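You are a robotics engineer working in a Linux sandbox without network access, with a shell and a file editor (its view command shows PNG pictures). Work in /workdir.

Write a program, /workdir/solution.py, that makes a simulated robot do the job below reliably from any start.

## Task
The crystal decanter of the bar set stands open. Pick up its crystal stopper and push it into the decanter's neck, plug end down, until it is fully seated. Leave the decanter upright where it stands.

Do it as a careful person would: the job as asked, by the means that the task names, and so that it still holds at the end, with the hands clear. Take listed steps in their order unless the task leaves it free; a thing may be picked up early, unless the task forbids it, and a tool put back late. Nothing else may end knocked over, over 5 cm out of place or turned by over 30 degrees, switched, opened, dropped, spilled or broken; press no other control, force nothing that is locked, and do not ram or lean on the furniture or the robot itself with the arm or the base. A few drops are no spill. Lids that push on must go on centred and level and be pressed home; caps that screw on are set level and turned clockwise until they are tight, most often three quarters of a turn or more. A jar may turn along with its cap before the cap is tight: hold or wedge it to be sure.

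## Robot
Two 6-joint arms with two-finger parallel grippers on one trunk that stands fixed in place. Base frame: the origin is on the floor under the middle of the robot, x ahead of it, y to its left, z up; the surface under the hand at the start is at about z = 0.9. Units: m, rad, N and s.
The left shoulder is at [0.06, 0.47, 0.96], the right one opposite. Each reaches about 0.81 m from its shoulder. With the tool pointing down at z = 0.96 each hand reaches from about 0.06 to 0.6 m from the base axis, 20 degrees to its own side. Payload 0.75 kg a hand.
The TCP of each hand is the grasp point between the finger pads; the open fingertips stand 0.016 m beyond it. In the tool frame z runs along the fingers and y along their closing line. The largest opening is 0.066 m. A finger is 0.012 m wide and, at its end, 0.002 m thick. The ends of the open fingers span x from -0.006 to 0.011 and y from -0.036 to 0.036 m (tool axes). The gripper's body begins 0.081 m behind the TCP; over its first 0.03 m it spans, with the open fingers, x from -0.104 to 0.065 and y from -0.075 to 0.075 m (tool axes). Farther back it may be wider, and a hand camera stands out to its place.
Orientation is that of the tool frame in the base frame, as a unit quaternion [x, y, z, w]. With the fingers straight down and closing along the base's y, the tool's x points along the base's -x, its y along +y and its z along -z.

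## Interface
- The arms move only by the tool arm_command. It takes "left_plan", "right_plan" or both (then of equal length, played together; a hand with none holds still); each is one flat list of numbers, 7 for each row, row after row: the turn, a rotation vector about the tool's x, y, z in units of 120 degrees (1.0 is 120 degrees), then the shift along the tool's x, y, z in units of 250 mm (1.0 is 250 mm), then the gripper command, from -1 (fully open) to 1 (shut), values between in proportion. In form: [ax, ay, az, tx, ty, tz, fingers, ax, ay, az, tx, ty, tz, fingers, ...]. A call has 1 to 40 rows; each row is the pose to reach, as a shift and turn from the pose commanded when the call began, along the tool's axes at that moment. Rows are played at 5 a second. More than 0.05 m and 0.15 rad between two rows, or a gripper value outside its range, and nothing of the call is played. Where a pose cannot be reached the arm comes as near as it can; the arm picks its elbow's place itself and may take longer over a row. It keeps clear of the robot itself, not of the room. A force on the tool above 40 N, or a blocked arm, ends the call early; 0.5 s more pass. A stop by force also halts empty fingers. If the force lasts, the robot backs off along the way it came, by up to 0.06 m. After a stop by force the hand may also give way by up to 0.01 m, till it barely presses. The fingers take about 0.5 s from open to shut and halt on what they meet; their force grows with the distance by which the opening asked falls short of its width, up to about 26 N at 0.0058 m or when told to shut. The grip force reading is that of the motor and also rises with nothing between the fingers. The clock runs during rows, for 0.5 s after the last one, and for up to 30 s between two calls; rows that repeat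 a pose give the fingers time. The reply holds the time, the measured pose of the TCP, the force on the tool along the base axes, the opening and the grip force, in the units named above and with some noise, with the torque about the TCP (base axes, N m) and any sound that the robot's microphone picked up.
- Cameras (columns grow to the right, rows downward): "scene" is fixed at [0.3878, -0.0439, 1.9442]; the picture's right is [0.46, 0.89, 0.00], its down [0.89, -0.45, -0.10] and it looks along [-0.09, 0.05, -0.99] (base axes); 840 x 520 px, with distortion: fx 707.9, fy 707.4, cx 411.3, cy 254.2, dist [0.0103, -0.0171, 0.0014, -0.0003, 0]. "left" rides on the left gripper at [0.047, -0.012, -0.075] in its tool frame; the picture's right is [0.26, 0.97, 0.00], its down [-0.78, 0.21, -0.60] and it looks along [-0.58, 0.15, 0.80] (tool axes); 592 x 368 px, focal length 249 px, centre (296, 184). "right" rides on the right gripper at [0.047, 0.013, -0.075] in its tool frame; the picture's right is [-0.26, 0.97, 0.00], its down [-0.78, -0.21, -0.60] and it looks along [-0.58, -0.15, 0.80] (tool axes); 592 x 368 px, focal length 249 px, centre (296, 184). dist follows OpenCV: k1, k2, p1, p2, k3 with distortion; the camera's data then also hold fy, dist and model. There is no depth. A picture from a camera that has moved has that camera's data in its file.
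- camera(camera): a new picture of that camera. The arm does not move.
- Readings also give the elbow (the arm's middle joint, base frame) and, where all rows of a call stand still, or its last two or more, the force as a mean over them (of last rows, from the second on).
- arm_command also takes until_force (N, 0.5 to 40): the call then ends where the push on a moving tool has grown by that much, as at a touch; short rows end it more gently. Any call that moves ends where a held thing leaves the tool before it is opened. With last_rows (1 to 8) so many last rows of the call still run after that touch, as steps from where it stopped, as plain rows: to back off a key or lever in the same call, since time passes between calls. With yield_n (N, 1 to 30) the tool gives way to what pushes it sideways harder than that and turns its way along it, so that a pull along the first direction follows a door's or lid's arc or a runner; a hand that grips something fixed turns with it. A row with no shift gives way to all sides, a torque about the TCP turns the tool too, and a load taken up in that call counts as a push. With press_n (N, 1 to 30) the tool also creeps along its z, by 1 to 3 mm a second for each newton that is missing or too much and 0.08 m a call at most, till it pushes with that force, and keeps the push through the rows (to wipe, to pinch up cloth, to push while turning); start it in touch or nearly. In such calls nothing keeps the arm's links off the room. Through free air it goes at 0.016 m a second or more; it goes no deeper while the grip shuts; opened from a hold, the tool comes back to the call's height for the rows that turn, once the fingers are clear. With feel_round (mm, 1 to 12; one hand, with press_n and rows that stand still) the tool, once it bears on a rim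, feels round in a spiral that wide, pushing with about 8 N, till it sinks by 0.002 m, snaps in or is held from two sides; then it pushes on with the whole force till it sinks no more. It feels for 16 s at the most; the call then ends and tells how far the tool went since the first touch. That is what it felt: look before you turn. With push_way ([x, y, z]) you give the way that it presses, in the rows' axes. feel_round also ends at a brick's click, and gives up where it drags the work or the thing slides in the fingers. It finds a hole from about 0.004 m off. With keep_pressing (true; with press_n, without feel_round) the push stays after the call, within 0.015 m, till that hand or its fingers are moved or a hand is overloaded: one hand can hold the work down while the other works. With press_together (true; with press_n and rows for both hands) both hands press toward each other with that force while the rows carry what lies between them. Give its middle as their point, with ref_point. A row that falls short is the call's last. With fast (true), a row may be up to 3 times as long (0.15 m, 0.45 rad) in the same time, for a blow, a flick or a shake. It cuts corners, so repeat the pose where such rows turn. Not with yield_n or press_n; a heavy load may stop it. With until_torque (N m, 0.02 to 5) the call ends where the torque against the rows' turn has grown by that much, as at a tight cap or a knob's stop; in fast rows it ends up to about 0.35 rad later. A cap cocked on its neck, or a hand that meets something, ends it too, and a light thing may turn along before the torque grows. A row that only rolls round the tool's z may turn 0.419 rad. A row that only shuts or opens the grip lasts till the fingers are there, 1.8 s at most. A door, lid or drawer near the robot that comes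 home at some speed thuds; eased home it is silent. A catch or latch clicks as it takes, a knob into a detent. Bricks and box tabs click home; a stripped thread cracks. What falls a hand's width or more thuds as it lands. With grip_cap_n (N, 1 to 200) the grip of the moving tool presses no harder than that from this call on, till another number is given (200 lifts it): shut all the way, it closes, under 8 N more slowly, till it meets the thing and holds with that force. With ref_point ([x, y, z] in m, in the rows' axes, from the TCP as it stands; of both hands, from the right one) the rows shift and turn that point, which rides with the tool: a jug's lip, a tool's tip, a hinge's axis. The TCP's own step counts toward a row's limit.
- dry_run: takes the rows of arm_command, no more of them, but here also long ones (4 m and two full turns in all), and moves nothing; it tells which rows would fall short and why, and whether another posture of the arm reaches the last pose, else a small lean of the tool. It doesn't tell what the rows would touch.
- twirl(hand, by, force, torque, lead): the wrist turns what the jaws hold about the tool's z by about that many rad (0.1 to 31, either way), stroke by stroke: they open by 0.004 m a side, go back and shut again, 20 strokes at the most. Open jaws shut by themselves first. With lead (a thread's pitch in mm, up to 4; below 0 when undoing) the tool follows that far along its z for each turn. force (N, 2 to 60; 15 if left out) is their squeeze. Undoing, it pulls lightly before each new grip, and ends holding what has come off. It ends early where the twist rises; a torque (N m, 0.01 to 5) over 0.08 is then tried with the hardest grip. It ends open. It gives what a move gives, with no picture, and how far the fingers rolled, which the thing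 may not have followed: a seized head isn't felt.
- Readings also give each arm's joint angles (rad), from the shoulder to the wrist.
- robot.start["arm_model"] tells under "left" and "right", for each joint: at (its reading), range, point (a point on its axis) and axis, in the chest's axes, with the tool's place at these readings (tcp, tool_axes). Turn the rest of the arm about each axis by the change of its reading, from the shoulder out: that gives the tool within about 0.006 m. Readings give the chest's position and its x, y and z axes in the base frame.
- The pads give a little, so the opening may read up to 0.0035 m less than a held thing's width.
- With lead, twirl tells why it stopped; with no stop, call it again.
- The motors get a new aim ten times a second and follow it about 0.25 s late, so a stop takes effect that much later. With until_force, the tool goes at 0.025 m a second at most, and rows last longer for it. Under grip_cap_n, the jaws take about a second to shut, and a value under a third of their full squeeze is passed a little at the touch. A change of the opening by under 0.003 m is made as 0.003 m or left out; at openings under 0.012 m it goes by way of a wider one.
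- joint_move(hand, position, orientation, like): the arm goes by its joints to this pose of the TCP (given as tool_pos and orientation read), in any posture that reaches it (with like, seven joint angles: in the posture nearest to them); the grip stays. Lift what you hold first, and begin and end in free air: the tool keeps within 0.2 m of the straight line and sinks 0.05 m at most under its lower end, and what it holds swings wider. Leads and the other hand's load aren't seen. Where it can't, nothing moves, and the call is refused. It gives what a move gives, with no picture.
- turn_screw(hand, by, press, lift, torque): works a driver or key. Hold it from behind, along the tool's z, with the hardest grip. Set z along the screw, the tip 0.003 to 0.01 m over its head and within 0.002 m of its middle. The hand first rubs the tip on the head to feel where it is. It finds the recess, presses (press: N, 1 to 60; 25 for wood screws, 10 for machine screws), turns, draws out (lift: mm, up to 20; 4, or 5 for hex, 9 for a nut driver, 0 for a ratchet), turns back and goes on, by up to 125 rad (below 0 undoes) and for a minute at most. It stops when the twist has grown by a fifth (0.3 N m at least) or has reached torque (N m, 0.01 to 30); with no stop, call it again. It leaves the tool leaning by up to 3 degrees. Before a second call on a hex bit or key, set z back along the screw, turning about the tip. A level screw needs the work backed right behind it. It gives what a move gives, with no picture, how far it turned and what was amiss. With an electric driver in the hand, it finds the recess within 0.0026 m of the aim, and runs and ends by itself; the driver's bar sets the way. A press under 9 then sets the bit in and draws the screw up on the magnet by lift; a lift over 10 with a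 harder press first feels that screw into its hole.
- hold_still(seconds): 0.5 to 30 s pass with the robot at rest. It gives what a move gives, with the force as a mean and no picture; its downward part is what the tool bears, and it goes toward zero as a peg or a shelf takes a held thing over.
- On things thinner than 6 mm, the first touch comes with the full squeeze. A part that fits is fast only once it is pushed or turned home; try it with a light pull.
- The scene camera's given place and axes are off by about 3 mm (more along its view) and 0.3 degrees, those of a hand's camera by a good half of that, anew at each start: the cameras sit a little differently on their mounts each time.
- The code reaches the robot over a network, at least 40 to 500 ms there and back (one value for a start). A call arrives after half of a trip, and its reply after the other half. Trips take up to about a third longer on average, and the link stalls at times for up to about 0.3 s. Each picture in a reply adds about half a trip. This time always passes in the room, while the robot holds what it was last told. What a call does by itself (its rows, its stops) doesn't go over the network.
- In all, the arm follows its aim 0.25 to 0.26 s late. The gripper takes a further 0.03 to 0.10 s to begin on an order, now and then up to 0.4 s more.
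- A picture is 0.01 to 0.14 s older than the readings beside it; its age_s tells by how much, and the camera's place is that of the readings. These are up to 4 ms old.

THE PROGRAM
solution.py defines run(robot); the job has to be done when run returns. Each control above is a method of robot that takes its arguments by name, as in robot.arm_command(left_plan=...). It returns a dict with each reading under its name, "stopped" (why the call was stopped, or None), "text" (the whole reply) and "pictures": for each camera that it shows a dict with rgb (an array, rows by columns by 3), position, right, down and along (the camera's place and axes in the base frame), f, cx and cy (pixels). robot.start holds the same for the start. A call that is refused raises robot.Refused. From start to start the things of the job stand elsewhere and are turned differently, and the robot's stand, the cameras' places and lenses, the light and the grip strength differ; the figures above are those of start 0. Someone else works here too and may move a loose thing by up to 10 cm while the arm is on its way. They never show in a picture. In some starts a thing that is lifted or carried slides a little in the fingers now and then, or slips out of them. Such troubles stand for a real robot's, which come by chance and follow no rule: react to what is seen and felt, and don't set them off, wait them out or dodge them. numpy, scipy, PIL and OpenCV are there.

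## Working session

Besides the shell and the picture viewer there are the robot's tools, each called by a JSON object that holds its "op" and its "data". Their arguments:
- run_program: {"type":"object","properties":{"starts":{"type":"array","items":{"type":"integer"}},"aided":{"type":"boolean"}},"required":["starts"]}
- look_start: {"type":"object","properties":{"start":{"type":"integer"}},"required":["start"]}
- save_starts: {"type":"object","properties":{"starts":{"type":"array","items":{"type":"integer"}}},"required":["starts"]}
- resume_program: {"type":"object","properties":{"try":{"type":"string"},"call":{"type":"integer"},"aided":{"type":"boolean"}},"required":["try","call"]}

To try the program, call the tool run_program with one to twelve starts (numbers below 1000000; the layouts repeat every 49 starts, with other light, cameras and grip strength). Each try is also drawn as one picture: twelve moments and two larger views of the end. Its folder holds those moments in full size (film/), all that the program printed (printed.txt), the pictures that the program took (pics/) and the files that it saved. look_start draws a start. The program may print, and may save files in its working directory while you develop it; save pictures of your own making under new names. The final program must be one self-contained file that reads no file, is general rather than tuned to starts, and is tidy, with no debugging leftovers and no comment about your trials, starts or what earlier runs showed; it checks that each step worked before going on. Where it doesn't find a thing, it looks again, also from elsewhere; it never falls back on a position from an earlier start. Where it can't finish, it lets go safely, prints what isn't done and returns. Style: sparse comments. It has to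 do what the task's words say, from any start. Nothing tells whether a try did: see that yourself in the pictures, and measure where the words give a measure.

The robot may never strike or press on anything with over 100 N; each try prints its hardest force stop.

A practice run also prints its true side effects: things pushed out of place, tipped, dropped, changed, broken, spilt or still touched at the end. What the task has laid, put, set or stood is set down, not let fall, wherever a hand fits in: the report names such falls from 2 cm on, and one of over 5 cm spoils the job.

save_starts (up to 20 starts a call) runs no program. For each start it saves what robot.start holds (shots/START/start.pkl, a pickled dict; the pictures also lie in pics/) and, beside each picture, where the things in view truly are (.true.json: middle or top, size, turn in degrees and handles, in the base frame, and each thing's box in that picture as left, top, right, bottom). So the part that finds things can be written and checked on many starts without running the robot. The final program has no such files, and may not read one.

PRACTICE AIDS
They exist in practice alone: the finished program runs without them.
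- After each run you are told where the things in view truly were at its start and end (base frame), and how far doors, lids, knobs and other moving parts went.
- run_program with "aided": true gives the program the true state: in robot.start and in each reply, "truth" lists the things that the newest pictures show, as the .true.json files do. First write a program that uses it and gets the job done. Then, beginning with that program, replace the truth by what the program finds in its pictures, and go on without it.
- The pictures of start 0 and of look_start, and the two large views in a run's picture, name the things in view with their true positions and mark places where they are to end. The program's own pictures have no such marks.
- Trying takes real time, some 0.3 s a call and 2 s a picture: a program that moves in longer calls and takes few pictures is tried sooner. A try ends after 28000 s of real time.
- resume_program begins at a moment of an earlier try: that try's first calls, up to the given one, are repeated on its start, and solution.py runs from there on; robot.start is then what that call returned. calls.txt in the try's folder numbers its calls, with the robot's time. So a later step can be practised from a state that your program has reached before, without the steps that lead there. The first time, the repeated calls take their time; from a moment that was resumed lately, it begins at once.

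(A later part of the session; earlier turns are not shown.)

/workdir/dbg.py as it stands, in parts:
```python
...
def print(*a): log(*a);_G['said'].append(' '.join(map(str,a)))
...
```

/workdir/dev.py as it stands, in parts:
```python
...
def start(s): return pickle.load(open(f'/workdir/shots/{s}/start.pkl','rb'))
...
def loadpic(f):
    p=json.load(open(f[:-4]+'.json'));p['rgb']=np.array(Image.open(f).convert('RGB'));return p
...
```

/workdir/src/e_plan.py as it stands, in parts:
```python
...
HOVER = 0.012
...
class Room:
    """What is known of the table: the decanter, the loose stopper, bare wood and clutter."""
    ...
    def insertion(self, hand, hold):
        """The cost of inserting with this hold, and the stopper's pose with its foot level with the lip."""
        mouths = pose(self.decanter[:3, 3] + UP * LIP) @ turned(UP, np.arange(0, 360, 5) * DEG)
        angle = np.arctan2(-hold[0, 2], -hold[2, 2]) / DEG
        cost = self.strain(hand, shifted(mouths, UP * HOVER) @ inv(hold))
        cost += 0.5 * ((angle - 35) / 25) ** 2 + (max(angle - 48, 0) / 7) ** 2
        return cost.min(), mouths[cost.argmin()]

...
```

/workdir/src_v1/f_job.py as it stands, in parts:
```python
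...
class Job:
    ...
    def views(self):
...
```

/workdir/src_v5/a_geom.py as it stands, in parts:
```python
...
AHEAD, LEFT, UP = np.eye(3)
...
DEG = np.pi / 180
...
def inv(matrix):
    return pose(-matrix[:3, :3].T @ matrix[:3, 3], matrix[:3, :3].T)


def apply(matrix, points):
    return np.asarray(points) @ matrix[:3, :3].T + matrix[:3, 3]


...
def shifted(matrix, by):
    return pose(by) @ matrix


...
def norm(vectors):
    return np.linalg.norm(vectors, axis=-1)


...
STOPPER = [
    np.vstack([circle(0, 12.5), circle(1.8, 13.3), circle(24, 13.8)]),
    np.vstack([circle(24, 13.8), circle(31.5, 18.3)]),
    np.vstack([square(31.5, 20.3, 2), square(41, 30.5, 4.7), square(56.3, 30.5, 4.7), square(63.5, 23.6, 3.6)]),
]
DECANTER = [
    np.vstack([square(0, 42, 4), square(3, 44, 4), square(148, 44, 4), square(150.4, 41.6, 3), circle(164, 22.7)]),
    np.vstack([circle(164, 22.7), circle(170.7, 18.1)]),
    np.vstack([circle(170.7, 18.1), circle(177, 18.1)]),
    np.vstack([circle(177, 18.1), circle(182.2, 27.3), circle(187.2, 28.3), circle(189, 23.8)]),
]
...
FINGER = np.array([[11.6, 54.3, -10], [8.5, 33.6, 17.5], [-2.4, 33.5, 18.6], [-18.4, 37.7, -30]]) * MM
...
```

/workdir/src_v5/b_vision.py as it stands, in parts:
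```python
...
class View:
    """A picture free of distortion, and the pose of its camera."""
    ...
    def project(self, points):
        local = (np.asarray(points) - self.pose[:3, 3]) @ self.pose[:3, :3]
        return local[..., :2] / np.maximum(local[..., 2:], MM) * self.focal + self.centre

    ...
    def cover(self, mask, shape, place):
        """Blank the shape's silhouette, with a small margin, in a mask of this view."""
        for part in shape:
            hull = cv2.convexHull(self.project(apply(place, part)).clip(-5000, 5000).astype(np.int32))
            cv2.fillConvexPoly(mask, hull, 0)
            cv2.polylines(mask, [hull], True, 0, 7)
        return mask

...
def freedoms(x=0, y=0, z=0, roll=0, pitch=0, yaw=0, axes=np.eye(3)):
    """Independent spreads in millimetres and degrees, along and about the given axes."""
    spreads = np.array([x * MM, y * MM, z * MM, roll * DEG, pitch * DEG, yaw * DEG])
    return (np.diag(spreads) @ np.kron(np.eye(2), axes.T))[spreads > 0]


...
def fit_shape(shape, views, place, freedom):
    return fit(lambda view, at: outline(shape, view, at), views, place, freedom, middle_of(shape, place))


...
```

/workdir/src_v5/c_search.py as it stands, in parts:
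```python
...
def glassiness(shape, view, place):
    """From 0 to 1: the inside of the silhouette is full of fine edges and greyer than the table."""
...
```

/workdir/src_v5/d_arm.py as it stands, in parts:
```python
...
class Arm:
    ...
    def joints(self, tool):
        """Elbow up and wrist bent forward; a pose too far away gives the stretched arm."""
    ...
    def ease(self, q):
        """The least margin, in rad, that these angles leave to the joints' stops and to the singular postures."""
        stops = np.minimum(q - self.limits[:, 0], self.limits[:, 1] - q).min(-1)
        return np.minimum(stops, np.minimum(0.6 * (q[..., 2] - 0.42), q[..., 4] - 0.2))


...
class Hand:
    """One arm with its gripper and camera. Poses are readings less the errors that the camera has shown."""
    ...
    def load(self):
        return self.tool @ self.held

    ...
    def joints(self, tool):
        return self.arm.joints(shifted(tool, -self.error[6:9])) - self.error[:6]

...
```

```bash
cd /workdir && cat src/a_geom.py src/b_vision.py src/c_search.py
```

```text
"""Put the crystal stopper into the decanter and press it home."""
import copy
import itertools
import re
from collections import namedtuple
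from functools import cached_property

import cv2
import numpy as np
from scipy.optimize import least_squares
from scipy.spatial.transform import Rotation

TABLE = 0.9
WORK_CENTRE, WORK_REACH = (0.44, 0.02), (0.28, 0.52)
CELL = 0.005
GRID = np.dstack([*np.mgrid[0.1:0.9:CELL, -0.6:0.6:CELL], np.full((160, 240), TABLE)])
MID_TABLE = GRID[40:90, 60:180].reshape(-1, 3)
AHEAD, LEFT, UP = np.eye(3)
MM = 0.001
DEG = np.pi / 180


class Trouble(Exception):
    """A step did not work out."""


# ---------------------------------------------------------------- geometry

def rot(vector):
    return cv2.Rodrigues(np.asarray(vector, float))[0]


def rotvec(matrix):
    return Rotation.from_matrix(matrix[:3, :3]).as_rotvec()


def about(axis, angles):
    angles, cross = np.asarray(angles)[..., None, None], np.cross(np.eye(3), axis)
    return np.eye(3) + np.sin(angles) * cross + (1 - np.cos(angles)) * (cross @ cross)


def pose(place=(0, 0, 0), axes=np.eye(3)):
    matrix = np.zeros(np.broadcast_shapes(np.shape(place)[:-1], axes.shape[:-2]) + (4, 4))
    matrix[..., :3, :3], matrix[..., :3, 3], matrix[..., 3, 3] = axes, place, 1
    return matrix


def inv(matrix):
    return pose(-matrix[:3, :3].T @ matrix[:3, 3], matrix[:3, :3].T)


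def apply(matrix, points):
    return np.asarray(points) @ matrix[:3, :3].T + matrix[:3, 3]


def turned(axis, angles):
    return pose(axes=about(axis, angles))


def shifted(matrix, by):
    return pose(by) @ matrix


def twist(step, centre):
    """The motion that turns by step[3:] about centre and shifts by step[:3]."""
    turn = rot(step[3:])
    return pose(centre - turn @ centre + step[:3], turn)


def backed(tool, by):
    return tool @ pose(-UP * by)


def lean_of(matrix):
    return np.arccos(np.clip(matrix[..., 2, 2], -1, 1))


def norm(vectors):
    return np.linalg.norm(vectors, axis=-1)


def combinations(*ranges):
    return np.array(list(itertools.product(*ranges))).T


def circle(z, radius):
    angles = np.arange(24) * np.pi / 12
    return np.c_[radius * np.cos(angles), radius * np.sin(angles), np.full(24, z)] * MM


def square(z, half, chamfer):
    corner = np.array([[half, half - chamfer, z], [half - chamfer, half, z]]) * MM
    return np.vstack([corner @ rot(UP * k * np.pi / 2).T for k in range(4)])


# Convex parts, with the origin in the middle of the foot.
STOPPER = [
    np.vstack([circle(0, 12.5), circle(1.8, 13.3), circle(24, 13.8)]),
    np.vstack([circle(24, 13.8), circle(31.5, 18.3)]),
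    np.vstack([square(31.5, 20.3, 2), square(41, 30.5, 4.7), square(56.3, 30.5, 4.7), square(63.5, 23.6, 3.6)]),
]
DECANTER = [
    np.vstack([square(0, 42, 4), square(3, 44, 4), square(148, 44, 4), square(150.4, 41.6, 3), circle(164, 22.7)]),
    np.vstack([circle(164, 22.7), circle(170.7, 18.1)]),
    np.vstack([circle(170.7, 18.1), circle(177, 18.1)]),
    np.vstack([circle(177, 18.1), circle(182.2, 27.3), circle(187.2, 28.3), circle(189, 23.8)]),
]
HEAD = 0.0487
HEAD_WIDTH = 0.061
LIP = 0.189
SEAT_DEPTH = 0.0218
QUARTERS = turned(UP, np.arange(4) * np.pi / 2)
# The outline of an open finger as the hand's camera sees it, in the tool frame.
FINGER = np.array([[11.6, 54.3, -10], [8.5, 33.6, 17.5], [-2.4, 33.5, 18.6], [-18.4, 37.7, -30]]) * MM


def resting(lean, step, span=360, roll=0):
    """Poses on the table with this lean, every step degrees of yaw, the middle of the head over the origin."""
    place = turned(LEFT, lean * DEG) @ turned(UP, roll * DEG) @ pose(-UP * HEAD)
    place = shifted(place, UP * (TABLE - apply(place, np.vstack(STOPPER))[:, 2].min()))
    return turned(UP, np.arange(0, span, step) * DEG) @ place


UPRIGHT = resting(0, 7.5, 90)
# Upright; on its top; on the plug and an edge of the head; on a side of the head; on the plug and a corner.
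RESTS = [UPRIGHT, resting(180, 7.5, 90), resting(66.3, 7.5), resting(90, 7.5), resting(56, 7.5, roll=45)]


# ---------------------------------------------------------------- vision

Hull = namedtuple("Hull", "starts ends lengths outward offsets")


def sample(image, pixels, outside=cv2.BORDER_REPLICATE):
    pixels = pixels.astype(np.float32)
    return cv2.remap(image, pixels[..., 0], pixels[..., 1], cv2.INTER_LINEAR, borderMode=outside)


def blur(image, sigma):
    return cv2.GaussianBlur(image, (0, 0), sigma)


class View:
    """A picture free of distortion, and the pose of its camera."""

    def __init__(self, picture):
        self.rgb = np.ascontiguousarray(picture["rgb"])
        self.focal = np.array([picture["f"], picture.get("fy", picture["f"])])
        self.centre = np.array([picture["cx"], picture["cy"]]) - 0.5
        if np.any(picture.get("dist", 0)):
            lens = np.diag([*self.focal, 1.0])
            lens[:2, 2] = self.centre
            maps = cv2.initUndistortRectifyMap(lens, np.asarray(picture["dist"], float), None, lens,
                                               self.rgb.shape[1::-1], cv2.CV_32FC1)
            self.rgb = cv2.remap(self.rgb, *maps, cv2.INTER_CUBIC, borderMode=cv2.BORDER_REPLICATE)
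        axes = np.column_stack([picture["right"], picture["down"], picture["along"]])
        self.read_pose = pose(picture["position"], Rotation.from_matrix(axes).as_matrix())
        self.pose = self.read_pose
        self.clear = np.zeros(self.rgb.shape[:2], np.float32)
        self.clear[3:-3, 3:-3] = 1

    def project(self, points):
        local = (np.asarray(points) - self.pose[:3, 3]) @ self.pose[:3, :3]
        return local[..., :2] / np.maximum(local[..., 2:], MM) * self.focal + self.centre

    def shows(self, pixels):
        return sample(self.clear, np.atleast_2d(pixels)[None], cv2.BORDER_CONSTANT)[0] > 0.5

    def cover(self, mask, shape, place):
        """Blank the shape's silhouette, with a small margin, in a mask of this view."""
        for part in shape:
            hull = cv2.convexHull(self.project(apply(place, part)).clip(-5000, 5000).astype(np.int32))
            cv2.fillConvexPoly(mask, hull, 0)
            cv2.polylines(mask, [hull], True, 0, 7)
        return mask

    def without(self, shape, place):
        view = copy.copy(self)
        view.clear = self.cover(self.clear.copy(), shape, place)
        return view

    @cached_property
    def tones(self):
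        """Brightness and two colour contrasts, on a log scale."""
        red, green, blue = cv2.split(np.log(self.rgb.astype(np.float32) + 12))
        return blur(cv2.merge([(red + green + blue) / 3, 2.5 * (red - blue), 2.5 * green - 1.25 * (red + blue)]), 0.6)

    @cached_property
    def borders(self):
        return border_maps(self)

    @cached_property
    def busy(self):
        grey = self.tones[..., 0]
        return (cv2.morphologyEx(grey, cv2.MORPH_GRADIENT, np.ones((3, 3))) > 0.2).astype(np.float32)

    @cached_property
    def wood_tone(self):
        """The table's usual tones under this camera's colour cast."""
        pixels = self.project(MID_TABLE)
        tones = sample(self.tones, pixels[None])[0]
        brown = self.shows(pixels) & (tones[:, 1] > 0.3)
        return np.median(tones[brown] if brown.any() else tones, axis=0)

    @cached_property
    def wood(self):
        shade, warmth, tint = cv2.split(blur(self.tones, 1) - self.wood_tone)
        alike = (shade > -1.2) & (shade < 0.8) & (warmth > -1.15) & (np.abs(tint) < 0.35)
        return cv2.erode(alike * self.clear, np.ones((5, 5)))


def contrast(first, second):
    step = np.sqrt(np.square(first - second).sum(-1))
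    return step / (step + 0.35)


def border_evidence(inner, outer, farther, farthest):
    """High at an edge that has calm ground outside it."""
    return contrast(inner, outer) - 0.5 * contrast(outer, farther) - 0.2 * contrast(farther, farthest)


def outline(shape, view, place, step=2.0):
    """Points along the silhouette, in the world, and their outward normals in the picture."""
    hulls = []
    for part in shape:
        corners = apply(place, part)
        pixels = view.project(corners)
        order = cv2.convexHull(pixels.astype(np.float32), returnPoints=False)[:, 0]
        after = np.roll(order, -1)
        sides = pixels[after] - pixels[order]
        lengths = norm(sides) + 1e-9
        outward = sides[:, ::-1] * [1, -1] / lengths[:, None]
        hulls.append(Hull(corners[order], corners[after], lengths, outward, (pixels[order] * outward).sum(1)))
    points, normals = [], []
    for own in hulls:
        starts, ends, lengths, outward, _ = own
        run = np.r_[0, np.cumsum(lengths)]
        marks = np.arange(step / 2, run[-1], max(step, run[-1] / 600))
        side = np.searchsorted(run, marks) - 1
        along = starts[side] + (ends - starts)[side] * ((marks - run[side]) / lengths[side])[:, None]
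        beside = view.project(along) + 0.7 * outward[side]
        free = np.ones(len(marks), bool)
        for other in hulls:
            if other is not own:
                free &= (beside @ other.outward.T - other.offsets).max(1) > 0
        points.append(along[free])
        normals.append(outward[side][free])
    return np.vstack(points), np.vstack(normals)


class Edges:
    """The evidence across an outline in some views, and how each degree of freedom moves that outline."""
    STEP = 0.5

    def __init__(self, trace, views, place, freedom, centre, reach):
        self.offsets = np.arange(-reach, reach + self.STEP, self.STEP)
        line = np.arange(-reach - 1, reach + 5 + self.STEP, self.STEP)
        profiles, slopes, self.total = [], [], 0
        for view in views:
            points, normals = trace(view, place)
            self.total += len(points)
            pixels = view.project(points)
            seen = view.shows(pixels)
            if seen.sum() < 3:
                continue
            points, normals, pixels = points[seen], normals[seen], pixels[seen]
            tones = sample(view.tones, pixels[:, None] + normals[:, None] * line[:, None])
            count = len(self.offsets)
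            profiles.append(border_evidence(*(tones[:, k:k + count] for k in (0, 4, 8, 12))))
            moved = points + 0.01 * (freedom[:, None, :3] + np.cross(freedom[:, None, 3:], points - centre))
            slopes.append(100 * ((view.project(moved) - pixels) * normals).sum(-1).T)
        self.profiles = np.vstack(profiles or [np.zeros((1, len(self.offsets)), np.float32)])
        self.slopes = np.vstack(slopes or [np.zeros((1, len(freedom)))])

    def scores(self, steps, slack=0):
        profiles = cv2.dilate(self.profiles, np.ones((1, 2 * slack + 1)))
        index = np.rint((steps @ self.slopes.T - self.offsets[0]) / self.STEP).astype(int)
        return profiles[np.arange(len(profiles)), index.clip(0, len(self.offsets) - 1)].mean(-1)

    def climb(self, step, spent, widths):
        """Mean shift to the nearest peak, against a prior of which spent is used up already."""
        weights = np.maximum(self.profiles, 0) ** 2
        for width in widths:
            near = weights * np.exp(-0.5 * ((self.offsets - (self.slopes @ step)[:, None]) / width) ** 2)
            mass = near.sum(1) + 1e-9
            trust = mass / (mass + 0.1 * width) / width ** 2 * 0.15
            system = self.slopes.T * trust
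            step = np.linalg.solve(system @ self.slopes + np.eye(len(step)),
                                   system @ (near @ self.offsets / mass) - spent)
        return step


def fit(trace, views, place, freedom, centre):
    """Move place by the rows of freedom (twists about centre, one sigma each) till the outline meets the edges."""
    freedom = np.asarray(freedom, float)
    spent = np.zeros(len(freedom))
    draws = np.random.default_rng(0).normal(size=(3000, len(freedom)))
    widest = np.percentile(norm(Edges(trace, views, place, freedom, centre, 1).slopes), 80)
    for spread in (1, 0.3, 0):
        reach = int(np.clip(3 * widest * spread, 6, 70))
        edges = Edges(trace, views, twist(spent @ freedom, centre) @ place, freedom, centre, reach)
        steps = np.zeros((1, len(freedom)))
        if spread:
            tries = draws * spread
            merit = edges.scores(tries, slack=max(1, reach // 8)) - 0.004 * np.square(tries + spent).sum(1)
            steps = np.vstack([steps, tries[np.argsort(-merit)[:6]]])
        widths = np.geomspace(max(1.5, reach / 10), 0.8, 14)
        steps = np.array([edges.climb(step, spent, widths) for step in steps])
        merit = edges.scores(steps) - 0.002 * np.square(steps + spent).sum(1)
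        spent = spent + steps[merit.argmax()]
    score = edges.scores(steps)[merit.argmax()] * min(1, len(edges.profiles) / np.clip(edges.total / 2, 1, 80))
    return twist(spent @ freedom, centre) @ place, float(score)


def freedoms(x=0, y=0, z=0, roll=0, pitch=0, yaw=0, axes=np.eye(3)):
    """Independent spreads in millimetres and degrees, along and about the given axes."""
    spreads = np.array([x * MM, y * MM, z * MM, roll * DEG, pitch * DEG, yaw * DEG])
    return (np.diag(spreads) @ np.kron(np.eye(2), axes.T))[spreads > 0]


def middle_of(shape, place):
    return apply(place, UP * (HEAD if shape is STOPPER else 0.55 * LIP))


def fit_shape(shape, views, place, freedom):
    return fit(lambda view, at: outline(shape, view, at), views, place, freedom, middle_of(shape, place))


def finger_edges(view, tool):
    points, normals = [], []
    for side in (1, -1):
        chain = apply(tool, FINGER * [1, side, 1])
        for start, end, count in zip(chain, chain[1:], (30, 16, 30)):
            points.append(start + (end - start) * np.linspace(0.1, 0.9, count)[:, None])
            run = view.project(end) - view.project(start)
            normals.append(np.tile(side * run[::-1] * [-1, 1] / norm(run), (count, 1)))
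    return np.vstack(points), np.vstack(normals)


def border_maps(view):
    """Evidence of a border at each pixel, for sixteen outward directions."""
    height, width = view.clear.shape
    maps = np.zeros((16, height, width), np.float32)
    for k in range(16):
        way = np.array([np.cos(k * np.pi / 8), np.sin(k * np.pi / 8)])
        layers = [cv2.warpAffine(view.tones, np.c_[np.eye(2), -way * offset], (width, height),
                                 borderMode=cv2.BORDER_REPLICATE) for offset in (-1, 1, 3, 5)]
        maps[k] = cv2.dilate(border_evidence(*layers), np.ones((3, 3))) * view.clear
    return maps


def glassiness(shape, view, place):
    """From 0 to 1: the inside of the silhouette is full of fine edges and greyer than the table."""
    rim = view.project(outline(shape, view, place)[0])
    inside = np.vstack([rim.mean(0) + (rim - rim.mean(0)) * share for share in (0.3, 0.5, 0.7, 0.85)])
    inside = inside[view.shows(inside)][None]
    if inside.shape[1] < 20:
        return 0.0
    busy = sample(view.busy, inside).mean()
    greyer = view.wood_tone[1] - np.median(sample(view.tones, inside)[..., 1])
    return float(np.clip((busy - 0.12) / 0.25, 0, 1) * np.clip(greyer / 0.22, 0, 1))


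def openness(shape, view, place):
    """The share of plain wood in the ground round the shape."""
    ring = view.project(np.vstack([circle(0, 75), circle(0, 95)]) + place[:3, 3])
    ring = ring[view.without(shape, place).shows(ring)][None]
    return float(sample(view.wood * (blur(view.busy, 2) < 0.1), ring).mean()) if ring.size else 0.0


def search(shape, view, rests, centre=WORK_CENTRE, reach=WORK_REACH, keep=8):
    """Slide the shape, in each of its resting poses, over a part of the table; the best fits come first."""
    maps, found = view.borders, []
    height, width = view.clear.shape
    cell = 0.04
    steps = np.array(list(itertools.product((np.arange(16) - 7.5) * cell / 16, repeat=2)), np.float32)
    for x, y in itertools.product(*(mid + np.arange(cell / 2 - half, half, cell) for mid, half in zip(centre, reach))):
        middle = middle_of(shape, shifted(rests[0], (x, y, 0)))
        depth = apply(inv(view.pose), middle)[2]
        pixels = view.project(middle + np.c_[2 * steps, np.zeros(len(steps))])
        if depth < 0.08 or (sample(view.busy, pixels[None])[0] * view.shows(pixels)).mean() < 0.04:
            continue
        best = (-1, None)
        for rest in rests:
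            place = shifted(rest, (x, y, 0))
            points, normals = outline(shape, view, place, step=max(2, 0.004 * view.focal[0] / depth))
            pixels = view.project(points)
            slopes = np.array([view.project(points + way * MM) - pixels for way in np.eye(3)[:2]]) / MM
            moved = (pixels.ravel() + 0.5).astype(np.float32) + steps @ slopes.reshape(2, -1).astype(np.float32)
            moved = moved.astype(np.int32)
            layer = np.rint(np.arctan2(normals[:, 1], normals[:, 0]) * 8 / np.pi).astype(np.int32) % 16
            scores = maps.take((layer * height + moved[:, 1::2].clip(0, height - 1)) * width
                               + moved[:, ::2].clip(0, width - 1)).mean(1)
            if scores.max() > best[0]:
                best = scores.max(), shifted(place, (*steps[scores.argmax()], 0))
        found.append((best[1], best[0] * glassiness(shape, view, best[1])))
    fits = [fit_shape(shape, [view], place, freedoms(2, 2, yaw=3)) for place, _ in ranked(found)[:keep]]
    return ranked((place, score * glassiness(shape, view, place)) for place, score in fits)


def ranked(fits):
    return sorted(fits, key=lambda item: -item[1])


def identify(shape, views, families, spot):
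    """The pose near a spot that the views bear out best, of those that the first view suggests."""
    def judged(place, freedom, weight=1.0):
        place, score = fit_shape(shape, views, place, freedom)
        if shape is DECANTER:
            weight = min(1.0, max(openness(shape, view, place) for view in views) / 0.7)
        return place, weight * score * glassiness(shape, views[0], place)

    fits = ranked(judged(place, freedoms(2, 2, yaw=2)) for rests in families
                  for place, _ in search(shape, views[0], rests, spot[:2], (0.04, 0.04), keep=3)[:2])
    if fits and fits[0][1] < 0.33 and shape is STOPPER:
        fits += [judged(place, freedoms(5, 5, 5, 8, 8, 8), 0.85) for place, _ in fits[:6]]
    return ranked(fits + [(None, 0.0)])[0]


def newcomers(view, before):
    """Points over the table where something with fine edges has turned up since an earlier view of a fixed camera."""
    change = (norm(blur(view.tones - before.tones, 1)) > 0.2) * cv2.dilate(view.busy, np.ones((5, 5)))
    change, spots = blur(change, 10), []
    peaks = np.argwhere((change == cv2.dilate(change, np.ones((41, 41)))) & (change > 0.2))
    for row, column in sorted(peaks, key=lambda peak: -change[tuple(peak)]):
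        ray = view.pose[:3, :3] @ np.r_[((column, row) - view.centre) / view.focal, 1]
        spots.append(view.pose[:3, 3] + ray * (TABLE + 0.03 - view.pose[2, 3]) / ray[2])
    return [spot for spot in spots if (np.abs(spot[:2] - WORK_CENTRE) < WORK_REACH).all()]


def uncovered(shape, place, view, before):
    """How much more of the shape's silhouette is plain wood now than in an earlier view of a fixed camera."""
    inside = view.cover(np.ones_like(view.clear), shape, place) == 0
    now, then = ((np.abs(blur(each.tones, 1)[..., 1] - before.wood_tone[1]) < 0.6) & (blur(each.busy, 2) < 0.1)
                 for each in (view, before))
    return (now & ~then)[inside].sum() / max(inside.sum(), 1)


def grain(view, ground, sigma):
    """The wood's grain as the view shows it on a grid of table points, and where it shows wood at all."""
    pixels = view.project(ground)
    rays = ground - view.pose[:3, 3]
    usable = (rays @ view.pose[:3, 2] > 0.03) & (-rays[..., 2] > 0.22 * norm(rays))
    mask = usable * (sample(view.wood, pixels, cv2.BORDER_CONSTANT) > 0.9).astype(np.float32)
    grey = sample(view.tones[..., 0].copy(), pixels) * mask
    fine, coarse = (blur(grey, s) / (blur(mask, s) + 1e-4) for s in (sigma, 6 * sigma))
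    return ((fine - coarse) * mask)[::2, ::2].copy(), mask[::2, ::2]


def grain_matches(view, reference, cell, reach, half=12):
    """Pairs of table points, as the view and the reference place them, and how sharp each pair is along x and y."""
    spot = view.pose[:2, 3] + 0.15 * view.pose[:2, 2]
    axis = np.arange(-0.3, 0.3, cell / 2)
    ground = np.dstack([*np.meshgrid(spot[0] + axis, spot[1] + axis, indexing="ij"), np.full((len(axis),) * 2, TABLE)])
    (own, own_mask), (other, other_mask) = grain(view, ground, 1.6), grain(reference, ground, 1.6)
    ground, margin, rows = ground[::2, ::2], half + reach, []
    covered = np.minimum(*(cv2.blur(mask, (2 * half + 1,) * 2) for mask in (own_mask, other_mask)))
    for i, j in itertools.product(range(margin, len(ground) - margin, int(0.016 / cell)), repeat=2):
        if covered[i, j] < 0.7:
            continue
        likeness = cv2.matchTemplate(other[i - margin:i + margin + 1, j - margin:j + margin + 1],
                                     own[i - half:i + half + 1, j - half:j + half + 1], cv2.TM_CCOEFF_NORMED)
        a, b = np.unravel_index(likeness.argmax(), likeness.shape)
        if likeness[a, b] < 0.5 or min(a, b) == 0 or max(a, b) == 2 * reach:
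            continue
        before, after = likeness[[a - 1, a], [b, b - 1]], likeness[[a + 1, a], [b, b + 1]]
        bend = 2 * likeness[a, b] - before - after + 1e-6
        shift = (np.array([a, b]) - reach + (after - before) / (2 * bend)) * cell
        rows.append([*ground[i, j], *(ground[i, j, :2] + shift), *np.minimum(1, np.sqrt(bend / 0.15))])
    return np.array(rows).reshape(-1, 7)


def register(view, reference, freedom):
    """Match the table's grain with the reference view, moving the view by the rows of freedom (one sigma each).

    Gives the amounts of these motions and their covariance, or None if too little of the grain agrees.
    """
    first, amounts = view.pose, np.zeros(len(freedom))
    eye = first[:3, 3]

    def misses(amounts, rays, pairs, scale):
        moved = twist(amounts @ freedom, eye) @ first
        turned = rays @ moved[:3, :3].T
        hits = moved[:2, 3] + turned[:, :2] * (TABLE - moved[2, 3]) / np.minimum(turned[:, 2:], -MM)
        miss = ((hits - pairs[:, 3:5]) * pairs[:, 5:]).ravel() / MM
        return np.r_[np.sign(miss) * scale * np.sqrt(np.log1p((miss / scale) ** 2)), amounts]

    levels = [(1.5 * MM, 8, (2, 0.7)), (1.5 * MM, 3, (0.5,))]
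    if norm(freedom[:, 3:].ravel()) > 1.2 * DEG:
        levels.insert(0, (2.5 * MM, 20, (10, 4, 1.5)))
    for cell, reach, scales in levels:
        pairs = grain_matches(view, reference, cell, reach)
        rays = apply(inv(view.pose), pairs[:, :3])
        for scale in scales:
            result = least_squares(misses, amounts, args=(rays, pairs, scale))
            amounts = result.x
        view.pose = twist(amounts @ freedom, eye) @ first
    view.pose = first
    agreeing = (norm(result.fun[:2 * len(pairs)].reshape(-1, 2)) < 0.55).sum()
    if agreeing < max(25, 0.55 * len(pairs)) or norm(amounts) > 6:
        return None
    return amounts, np.linalg.inv(result.jac.T @ result.jac)
```

```bash
cd /workdir && grep -n -A45 "== insert" runs/036_start72/log.txt | head -90 | cut -c1-230; cat runs/036_start72/printed.txt | cut -c1-600
```

```text
27:== insert t 51.3 call 19 left
28-    TRUE sto [0.45, 0.089, 1.147] y-134.0 t4 dec [0.472, -0.02, 0.994] y15.0 t0
29-  look left NOT PLACED [0. 0. 0. 0. 0. 0.] held 0.38 d [ 2.7 -0.1  0.5] [ 0.1 -7.4  0.3] at [ 445.2   94.9 1116.7]
30-   tile 6 pic 10
31-  fit insert D 0.34 [469.1 -16.9 900.8] d [-0.5 -0.3  0.8  0.   0.   0. ]
32-   tile 7 pic 10
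33-    TRUE sto [0.467, -0.015, 1.143] y-139.0 t0 dec [0.472, -0.02, 0.994] y15.0 t0
34-  look left - [0. 0. 0. 0. 0. 0.] held 0.39 d [ 0.   0.  -0.1] [-0.4  0.  -0.5] at [ 464.3  -11.1 1112.2]
35-   tile 8 pic 11
36-  fit line_up D 0.42 [468.8 -16.6 900.4] d [-0.2  0.3 -0.4  0.   0.   0. ]
37-   tile 9 pic 11
38-  fit line_up D 0.28 [468.4 -16.3 900.4] d [-0.4  0.3  0.   0.   0.   0. ]
39-   tile 10 pic 11
40-Trouble: the left arm is at the end of its reach.
41-Trouble: the left arm is at the end of its reach.
42-    TRUE sto [0.472, -0.022, 1.125] y-140.0 t1 dec [0.472, -0.02, 0.994] y15.0 t0
43-== set_down t 70.6 call 27 left (array([460., 210., 900.]), 0)
44-    TRUE sto [0.462, 0.2, 1.026] y-62.0 t78 dec [0.455, 0.087, 0.944] y8.0 t90
45-  look left placed [ 0.5 -0.2 -0.4  0.1  0.  -0.1] held 0.17 d [0. 0. 0.] [0. 0. 0.] at [461.  210.  964.2]
46-   tile 11 pic 13
47-    call 30 t 83.4 [0.4642, 0.194, 0.9717] [-4.5, 6.3, -2.2] 0.0 stopped in row 8 (left hand): the held thing left the tool; the commanded pose is now the measured one
48-Trouble: the stopper slipped out of the fingers.
49-    call 31 t 85.0 [0.4635, 0.1944, 0.9769] [0.9, 0.1, -9.3] 0.0 
50-    call 32 t 86.9 [0.4644, 0.1952, 0.9945] [0.1, 1.6, -8.2] 0.0 
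51-    call 33 t 88.9 [0.4632, 0.1947, 1.0211] [0.5, 0.7, -9.3] 0.0 
52-    TRUE sto [0.539, 0.215, 0.932] y-56.0 t180 dec [0.454, 0.093, 0.944] y13.0 t90
53-Trouble: the decanter has been moved.
54-    call 35 t 91.1 [0.4626, 0.1954, 1.0312] [1.0, 1.7, -9.0] 0.0 
55-    call 36 t 92.8 [0.4632, 0.1957, 1.0471] [0.8, -1.3, -6.4] 0.0 
56-    call 37 t 94.8 [0.4632, 0.1951, 1.0713] [0.4, 1.1, -9.7] 0.0 
57-== survey t 94.8 call 37
58-    TRUE dec [0.454, 0.093, 0.944] y13.0 t90
59-  search 2.9s [('0.19', [695.0, 96.0], 0), ('0.18', [454.0, 97.0], 0), ('0.18', [454.0, 98.0], 0), ('0.13', [467.0, 50.0], 0)]
60-    TRUE sto [0.539, 0.215, 0.932] y-56.0 t180 dec [0.454, 0.093, 0.944] y13.0 t90
61-  look left NOT PLACED [0. 0. 0. 0. 0. 0.]
62-  look left placed [-0.   0.6  0.2  0.1  0.1  0.1]
63-  identify D [ 453.5   96.7 1004. ] ['0.14'] [ 455.5  111.4 1004. ] 0
64-   tile 12 pic 17
65-  look left placed [-0.2  0.2  0.4 -0.   0.   0.1]
66-  search 1.9s [('0.18', [452.0, 111.0], 0), ('0.18', [593.0, -124.0], 0), ('0.15', [641.0, -154.0], 0), ('0.14', [566.0, -87.0], 0)]
67-  look left placed [ 0.3 -0.2  0.2 -0.  -0.  -0.1]
68-  identify D [ 451.7  111.  1004. ] ['0.17'] [ 449.3  110.9 1004. ] 0
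69-   tile 13 pic 19
70-    TRUE dec [0.454, 0.093, 0.944] y13.0 t90
71-  look right NOT PLACED [0. 0. 0. 0. 0. 0.]
72-  look right NOT PLACED [0. 0. 0. 0. 0. 0.]
sur; picL; insL; Trouble: the left arm is at the end of its reach.; Trouble: the left arm is at the end of its reach.; setL; Trouble: the stopper slipped out of the fingers.; Trouble: the decanter has been moved.; sur; Trouble: the decanter can't be found.; sur; Trouble: the decanter can't be found.; sur; Trouble: the decanter can't be found.; sur; Trouble: the decanter can't be found.; Not done: the stopper is not seated in the decanter. | ([0.539, 0.215, 0.932], 180)
```

```bash
cd /workdir && sed -n 18,32p runs/036_start72/calls.txt | cut -c1-260; sed -n 1,27p runs/036_start72/log.txt | cut -c1-200; cat t22.py
```

```text
18 51.7 s camera
19 52.3 s camera
20 57.8 s arm_command
21 58.2 s camera
22 64.6 s arm_command
23 64.9 s camera
24 67.0 s arm_command
25 68.7 s arm_command
26 70.6 s arm_command
27 70.9 s camera
28 78.5 s arm_command
29 78.8 s camera
30 83.4 s arm_command
31 85.0 s arm_command
32 86.9 s arm_command
    TRUE sto [0.43, 0.15, 0.932] y-90.0 t0 dec [0.472, -0.02, 0.994] y15.0 t0
== survey t None call 0
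  search 8.8s [('0.34', [470.0, -18.0], 0), ('0.34', [470.0, -17.0], 0), ('0.25', [488.0, -18.0], 0), ('0.24', [488.0, -20.0], 0)]
  look right placed [-3.3  2.   1.5 -0.3 -0.7  1.4]
  identify D [ 470.3  -17.5 1004. ] ['0.26'] [ 469.6  -16.6 1004. ] 0
   tile 0 pic 2
  search 10.2s [('0.43', [428.0, 154.0], 0), ('0.25', [394.0, 155.0], 66), ('0.20', [480.0, -18.0], 66), ('0.19', [729.0, 69.0], 66)]
  look left placed [-2.4  6.3  0.4 -2.6  2.6  3. ]
  identify S [427.9 153.8 948.7] ['0.41', '0.16', '0.17', '0.18', '0.18'] [428.3 153.7 948.7] 0
   tile 1 pic 3
== pick t 27.6 call 7 left (array([ 0. ,  0. , 48.7]), 130)
  look left placed [-0.7 -0.9  1.3 -0.  -0.3 -0.4]
  fit pick S 0.46 [428.3 154.1 900. ] d [ 0.   0.3  0.   0.   0.  -0.3]
   tile 2 pic 5
  settle 1 [-1.2  0.6  1.1  0.1  0.1 -0.1]
  look left placed [-0.2 -0.4 -0.  -0.1  0.   0. ]
  fit pick S 0.41 [428.3 154.2 900. ] d [0.  0.2 0.  0.  0.  0.3]
   tile 3 pic 6
  settle 1 [ 0.1  0.1  0.1  0.3  0.1 -0. ]
  look left - [0. 0. 0. 0. 0. 0.]
  fit pick S 0.46 [427.1 154.3 901.1] d [-1.3  0.1  1.1  0.   0.  -0.2]
   tile 4 pic 7
  settle 1 [-0.1  0.8  0.2 -0.2 -0.3  0.1]
    TRUE sto [0.43, 0.151, 0.965] y-90.0 t1 dec [0.472, -0.02, 0.994] y15.0 t0
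  look left - [0. 0. 0. 0. 0. 0.] held 0.45 d [-0.6  0.1  1.8] [ 0.3  0.7 -0.2] at [427.3 155.6 932.9]
   tile 5 pic 8
== insert t 51.3 call 19 left
from dev import *
d='runs/035_start66'
V=pickle.load(open(d+'/views.pkl','rb'));F=[f for f in sorted(glob.glob(d+'/pics/*.png')) if '/000_' not in f]
w=[w for w in V if w['pic']==32][0]
class L: start=start(17)
hands=[Hand(L,n) for n in('left','right')];h=hands[0];h.error=w['error'];h.q=w['q']
r=Room();r.decanter=w['decanter'];r.stopper=w['stopper'];sc=View(loadpic(F[26]));print(F[26]);r.chart(sc)
if __name__=='__main__':
    p=Plan(r,hands);hand,g=p.grasp(r.stopper);T=r.stopper@g
    print(hand.name,T[:3,3],T[:3,2],lean_of(T)/DEG,p.costs(r.stopper).min())
    c,rad=hand.spheres(hand.joints(T));print('doubt',r.doubt(c,rad))
    mug=np.array([.632,.243]);gap=np.hypot((norm(c[:,:2]-mug)-.047).clip(0),(c[:,2]-1.01).clip(0))-rad
    for i in np.argsort(gap)[:4]: print(i,c[i]*1000,rad[i],gap[i]*1000,lookup(r.uncluttered,c[i]))
    C=p.costs(r.stopper)
    for k in np.argsort(C.ravel())[:60]:
        o,s=divmod(k,4);hd,hold=p.options[o];T=r.grasps(r.stopper,hold)[s]
        if np.isfinite(C[o,s]): print(hd.name,'%.2f'%C[o,s],'on %.2f'%p.onward[o],int(lean_of(T)/DEG),T[:3,2],'%.3f'%r.doubt(*hd.spheres(hd.joints(T))))
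    im=cv2.resize(sample(sc.rgb,sc.project(GRID)),None,fx=3,fy=3);k=cv2.resize((r.uncluttered>0).astype(np.uint8),im.shape[1::-1],interpolation=0)
    cv2.drawContours(im,cv2.findContours(k,cv2.RETR_LIST,1)[0],-1,(0,255,0),1)
    for x,q in zip(c,rad): cv2.circle(im,tuple(((x[:2]-GRID[0,0,:2])/CELL*3)[::-1].astype(int)),int(q/CELL*3),(255,0,255),1)
    save(im)
```

```bash
cd /workdir && cat dev.py | head -30; cat > t30.py <<'E'
from dev import *
d='runs/036_start72'
V=pickle.load(open(d+'/views.pkl','rb'))
class L: start=start(72%49)
hands=[Hand(L,n) for n in('left','right')];h=hands[0]
print(h.arm.limits.T)
for w in V[5:8]:
    h.error=w['error'];h.q=w['q'];r=Room();r.decanter=w['decanter']
    print(w['pic'],w['who'],h.q,h.arm.ease(h.q),h.error[:6]/DEG)
    for hold in (w['held0'],w['held']):
        c,m=r.insertion(h,hold);T=shifted(m,UP*HOVER)@inv(hold);q=h.joints(T)
        print('   cost %.2f'%c,'ease %.2f'%h.arm.ease(q),q,'angle',np.arctan2(-hold[0, 2], -hold[2, 2]) / DEG)
w=V[6];m=r.insertion(h,w['held0'])[1]
for z in (0,.012,.027,.06):
    q=h.joints(shifted(m,UP*z)@inv(w['held']));print(z,q,h.arm.ease(q))
E
python t30.py
```

```text
import glob,pickle,json,time
from PIL import Image
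for _f in sorted(glob.glob('/workdir/src/[a-y]_*.py')): exec(compile(open(_f).read(),_f,'exec'))
np.set_printoptions(precision=2,suppress=True,linewidth=200)
STARTS=sorted(int(p.split('/')[-2]) for p in glob.glob('/workdir/shots/*/start.pkl'))
def start(s): return pickle.load(open(f'/workdir/shots/{s}/start.pkl','rb'))
def truth(s):
    o={}
    for s2 in (s,):
        for c in ('left','right','scene'):
            for t in json.load(open(f'/workdir/shots/{s2}/pics/000_{c}.true.json'))['things']: o[t['name']]=t
    if 'crystal stopper' not in o: o['crystal stopper']=dict(centre=[.48,.15,.932],yaw=-90)
    return o
def loadpic(f):
    p=json.load(open(f[:-4]+'.json'));p['rgb']=np.array(Image.open(f).convert('RGB'));return p
def draw(v,pts,box=None,S=3,size=130,gamma=.75):
    uv=v.project(pts);m=(uv.min(0)+uv.max(0))/2 if box is None else box
    M=np.array([[S,0,S*(size/2-m[0])],[0,S,S*(size/2-m[1])]])
    im=cv2.warpAffine(((v.rgb/255)**gamma*255).astype(np.uint8),M,(int(size*S),int(size*S)),flags=cv2.INTER_CUBIC)
    for p,ok in zip(uv@M[:,:2].T+M[:,2],v.shows(uv)): cv2.circle(im,(int(round(p[0])),int(round(p[1]))),1,(0,255,0) if ok else (255,0,255),-1)
    return im
def tile(ims,cols):
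    ims=list(ims)
    while len(ims)%cols: ims.append(np.zeros_like(ims[0]))
    return np.vstack([np.hstack(ims[i:i+cols]) for i in range(0,len(ims),cols)])
def label(im,t):
    cv2.putText(im,t,(3,14),0,.45,(255,255,0),1,cv2.LINE_AA);return im
def save(im,f='/workdir/pics/a.jpg'): Image.fromarray(im).save(f,quality=90)
def standing(x,y,yaw,z=TABLE): return pose((x,y,z),rot(UP*yaw))
def yaw_of(m): return np.arctan2(m[1,0]-m[0,1],m[0,0]+m[1,1])
[[-3.05 -1.82  0.03 -3.05 -1.83 -3.05]
 [ 3.05  1.22  3.11  3.05  2.2   3.05]]
8 pick [ 1.    0.21  1.82 -1.05  0.86  1.54] 0.6574031891664083 [-0.67 -0.12  0.23  2.18  0.07  2.62]
   cost 1.22 ease 0.20 [ 0.89  0.52  0.76 -0.05  0.98 -0.03] angle 50.38728960305079
   cost 1.10 ease 0.23 [ 0.89  0.5   0.8  -0.06  0.95 -0.03] angle 51.124806130791036
10 insert [ 0.8   0.25  1.03 -0.05  1.16 -0.03] 0.3663779427284012 [-0.67 -0.12  0.23  2.18  0.07  2.62]
   cost 1.10 ease 0.23 [ 0.89  0.5   0.8  -0.06  0.95 -0.03] angle 51.124806130791036
   cost inf ease -0.14 [ 1.08  0.84  0.19 -0.7   1.66  0.81] angle 43.771733134934344
11 line_up [ 0.9   0.74  0.26 -0.06  1.38 -0.03] -0.09781836366024392 [-0.67 -0.12  0.23  2.18  0.07  2.62]
   cost inf ease -0.14 [ 1.08  0.84  0.19 -0.7   1.66  0.81] angle 43.771733134934344
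   cost inf ease -0.14 [ 1.08  0.84  0.19 -0.69  1.65  0.8 ] angle 43.79039205949359
0 [ 0.9   0.66  0.48 -0.06  1.23 -0.03] 0.03680387934565712
0.012 [ 0.9   0.79  0.19 -0.06  1.39 -0.03] -0.13676824045215313
0.027 [ 0.9   0.77  0.19 -0.06  1.41 -0.03] -0.13676824045215313
0.06 [ 0.9   0.73  0.19 -0.06  1.46 -0.03] -0.13676824045215313
```

```bash
cd /workdir && cat > t31.py <<'E'
from dev import *
import sys
rng=np.random.default_rng(0)
rows=[]
for d in sorted(glob.glob('runs/03[456]_*')):
    try: V=pickle.load(open(d+'/views.pkl','rb'))
    except Exception: continue
    F=[f for f in sorted(glob.glob(d+'/pics/*.png')) if '/000_' not in f]
    for i,w in enumerate(V):
        if w['who']!='insert' or i+1>=len(V) or V[i+1]['who']!='line_up': 
            if w['who']!='insert': continue
        def mk(w):
            v=View(loadpic(F[w['pic']-1]));v.pose=w['pose']
            for side in (1,-1):
                ends=v.project(apply(w['tool'],(FINGER+LEFT*(w['width']/2-0.034))*(1,side,1)));ends[[0,3]]+=8*(ends[[0,3]]-ends[[1,2]])
                cv2.fillPoly(v.clear,[ends.astype(np.int32)],0);cv2.polylines(v.clear,[ends.astype(np.int32)],True,0,9)
            v.cover(v.clear,STOPPER,w['tool']@w['held']);return v
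        v=mk(w);D=w['decanter'];fr=freedoms(4,4,0 if w['placed'] else 3)
        P,s=fit_shape(DECANTER,[v],D,fr);g=glassiness(DECANTER,v,P)
        two=i+1<len(V) and V[i+1]['who']=='line_up'
        v2=mk(V[i+1]) if two else None
        s2=fit_shape(DECANTER,[v,v2],P,freedoms(2,2,2))[1] if two else np.nan
        fs=[]
        for k in range(6):
            a=rng.uniform(0,6.3);r=rng.uniform(.025,.1)
            Q,t=fit_shape(DECANTER,[v],shifted(D,(r*np.cos(a),r*np.sin(a),0)),fr)
            if norm((Q-P)[:2,3])>.004: fs.append((t,fit_shape(DECANTER,[v,v2],Q,freedoms(2,2,2))[1] if two else 0,r))
        fs=np.array(fs);print(d[5:],int(w['placed']),'true %.2f %.2f gl %.2f'%(s,s2,g),'false',fs[:,0].max().round(2),fs[:,1].max().round(2),flush=True)
E
python t31.py
```

```text
034_start50 0 true 0.45 0.42 gl 0.60 false 0.22 0.16
034_start51 1 true 0.46 0.41 gl 1.00 false 0.18 0.16
034_start52 1 true 0.44 0.42 gl 1.00 false 0.17 0.18
034_start53 1 true 0.37 0.38 gl 0.42 false 0.15 0.18
034_start54 0 true 0.42 0.41 gl 1.00 false 0.2 0.19
034_start55 1 true 0.33 0.31 gl 1.00 false 0.17 0.18
034_start56 1 true 0.43 0.37 gl 1.00 false 0.15 0.16
034_start57 1 true 0.34 0.40 gl 1.00 false 0.16 0.18
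034_start58 1 true 0.39 0.40 gl 1.00 false 0.18 0.19
034_start59 0 true 0.38 0.26 gl 1.00 false 0.19 0.18
034_start60 0 true 0.39 0.37 gl 1.00 false 0.18 0.17
034_start61 0 true 0.47 0.43 gl 1.00 false 0.23 0.23
035_start62 0 true 0.38 0.41 gl 1.00 false 0.18 0.19
035_start63 0 true 0.53 0.50 gl 0.00 false 0.24 0.2
035_start64 1 true 0.25 0.28 gl 1.00 false 0.18 0.18
035_start65 1 true 0.40 0.36 gl 1.00 false 0.22 0.17
035_start67 0 true 0.35 0.37 gl 0.64 false 0.22 0.22
035_start68 0 true 0.42 0.42 gl 1.00 false 0.24 0.24
035_start69 0 true 0.39 0.28 gl 1.00 false 0.23 0.14
035_start69 0 true 0.42 0.35 gl 1.00 false 0.23 0.24
035_start70 1 true 0.40 0.34 gl 1.00 false 0.21 0.21
035_start71 1 true 0.35 0.34 gl 1.00 false 0.22 0.28
036_start65 1 true 0.41 0.34 gl 1.00 false 0.29 0.29
036_start66 1 true 0.38 0.35 gl 1.00 false 0.18 0.12
036_start70 0 true 0.41 0.40 gl 1.00 false 0.28 0.28
036_start72 0 true 0.34 0.42 gl 1.00 false 0.23 0.23
036_start73 0 true 0.40 0.35 gl 1.00 false 0.17 0.14
036_start74 0 true 0.38 0.40 gl 1.00 false 0.19 0.2
036_start75 1 true 0.37 0.44 gl 1.00 false 0.15 0.16
036_start76 0 true 0.34 0.37 gl 1.00 false 0.32 0.32
036_start77 0 true 0.21 nan gl 1.00 false 0.19 0.0
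036_start77 0 true 0.33 0.35 gl 1.00 false 0.18 0.18
036_start78 1 true 0.36 0.39 gl 1.00 false 0.14 0.12
036_start79 0 true 0.43 0.37 gl 1.00 false 0.17 0.21
036_start80 1 true 0.47 0.43 gl 1.00 false 0.22 0.23
```

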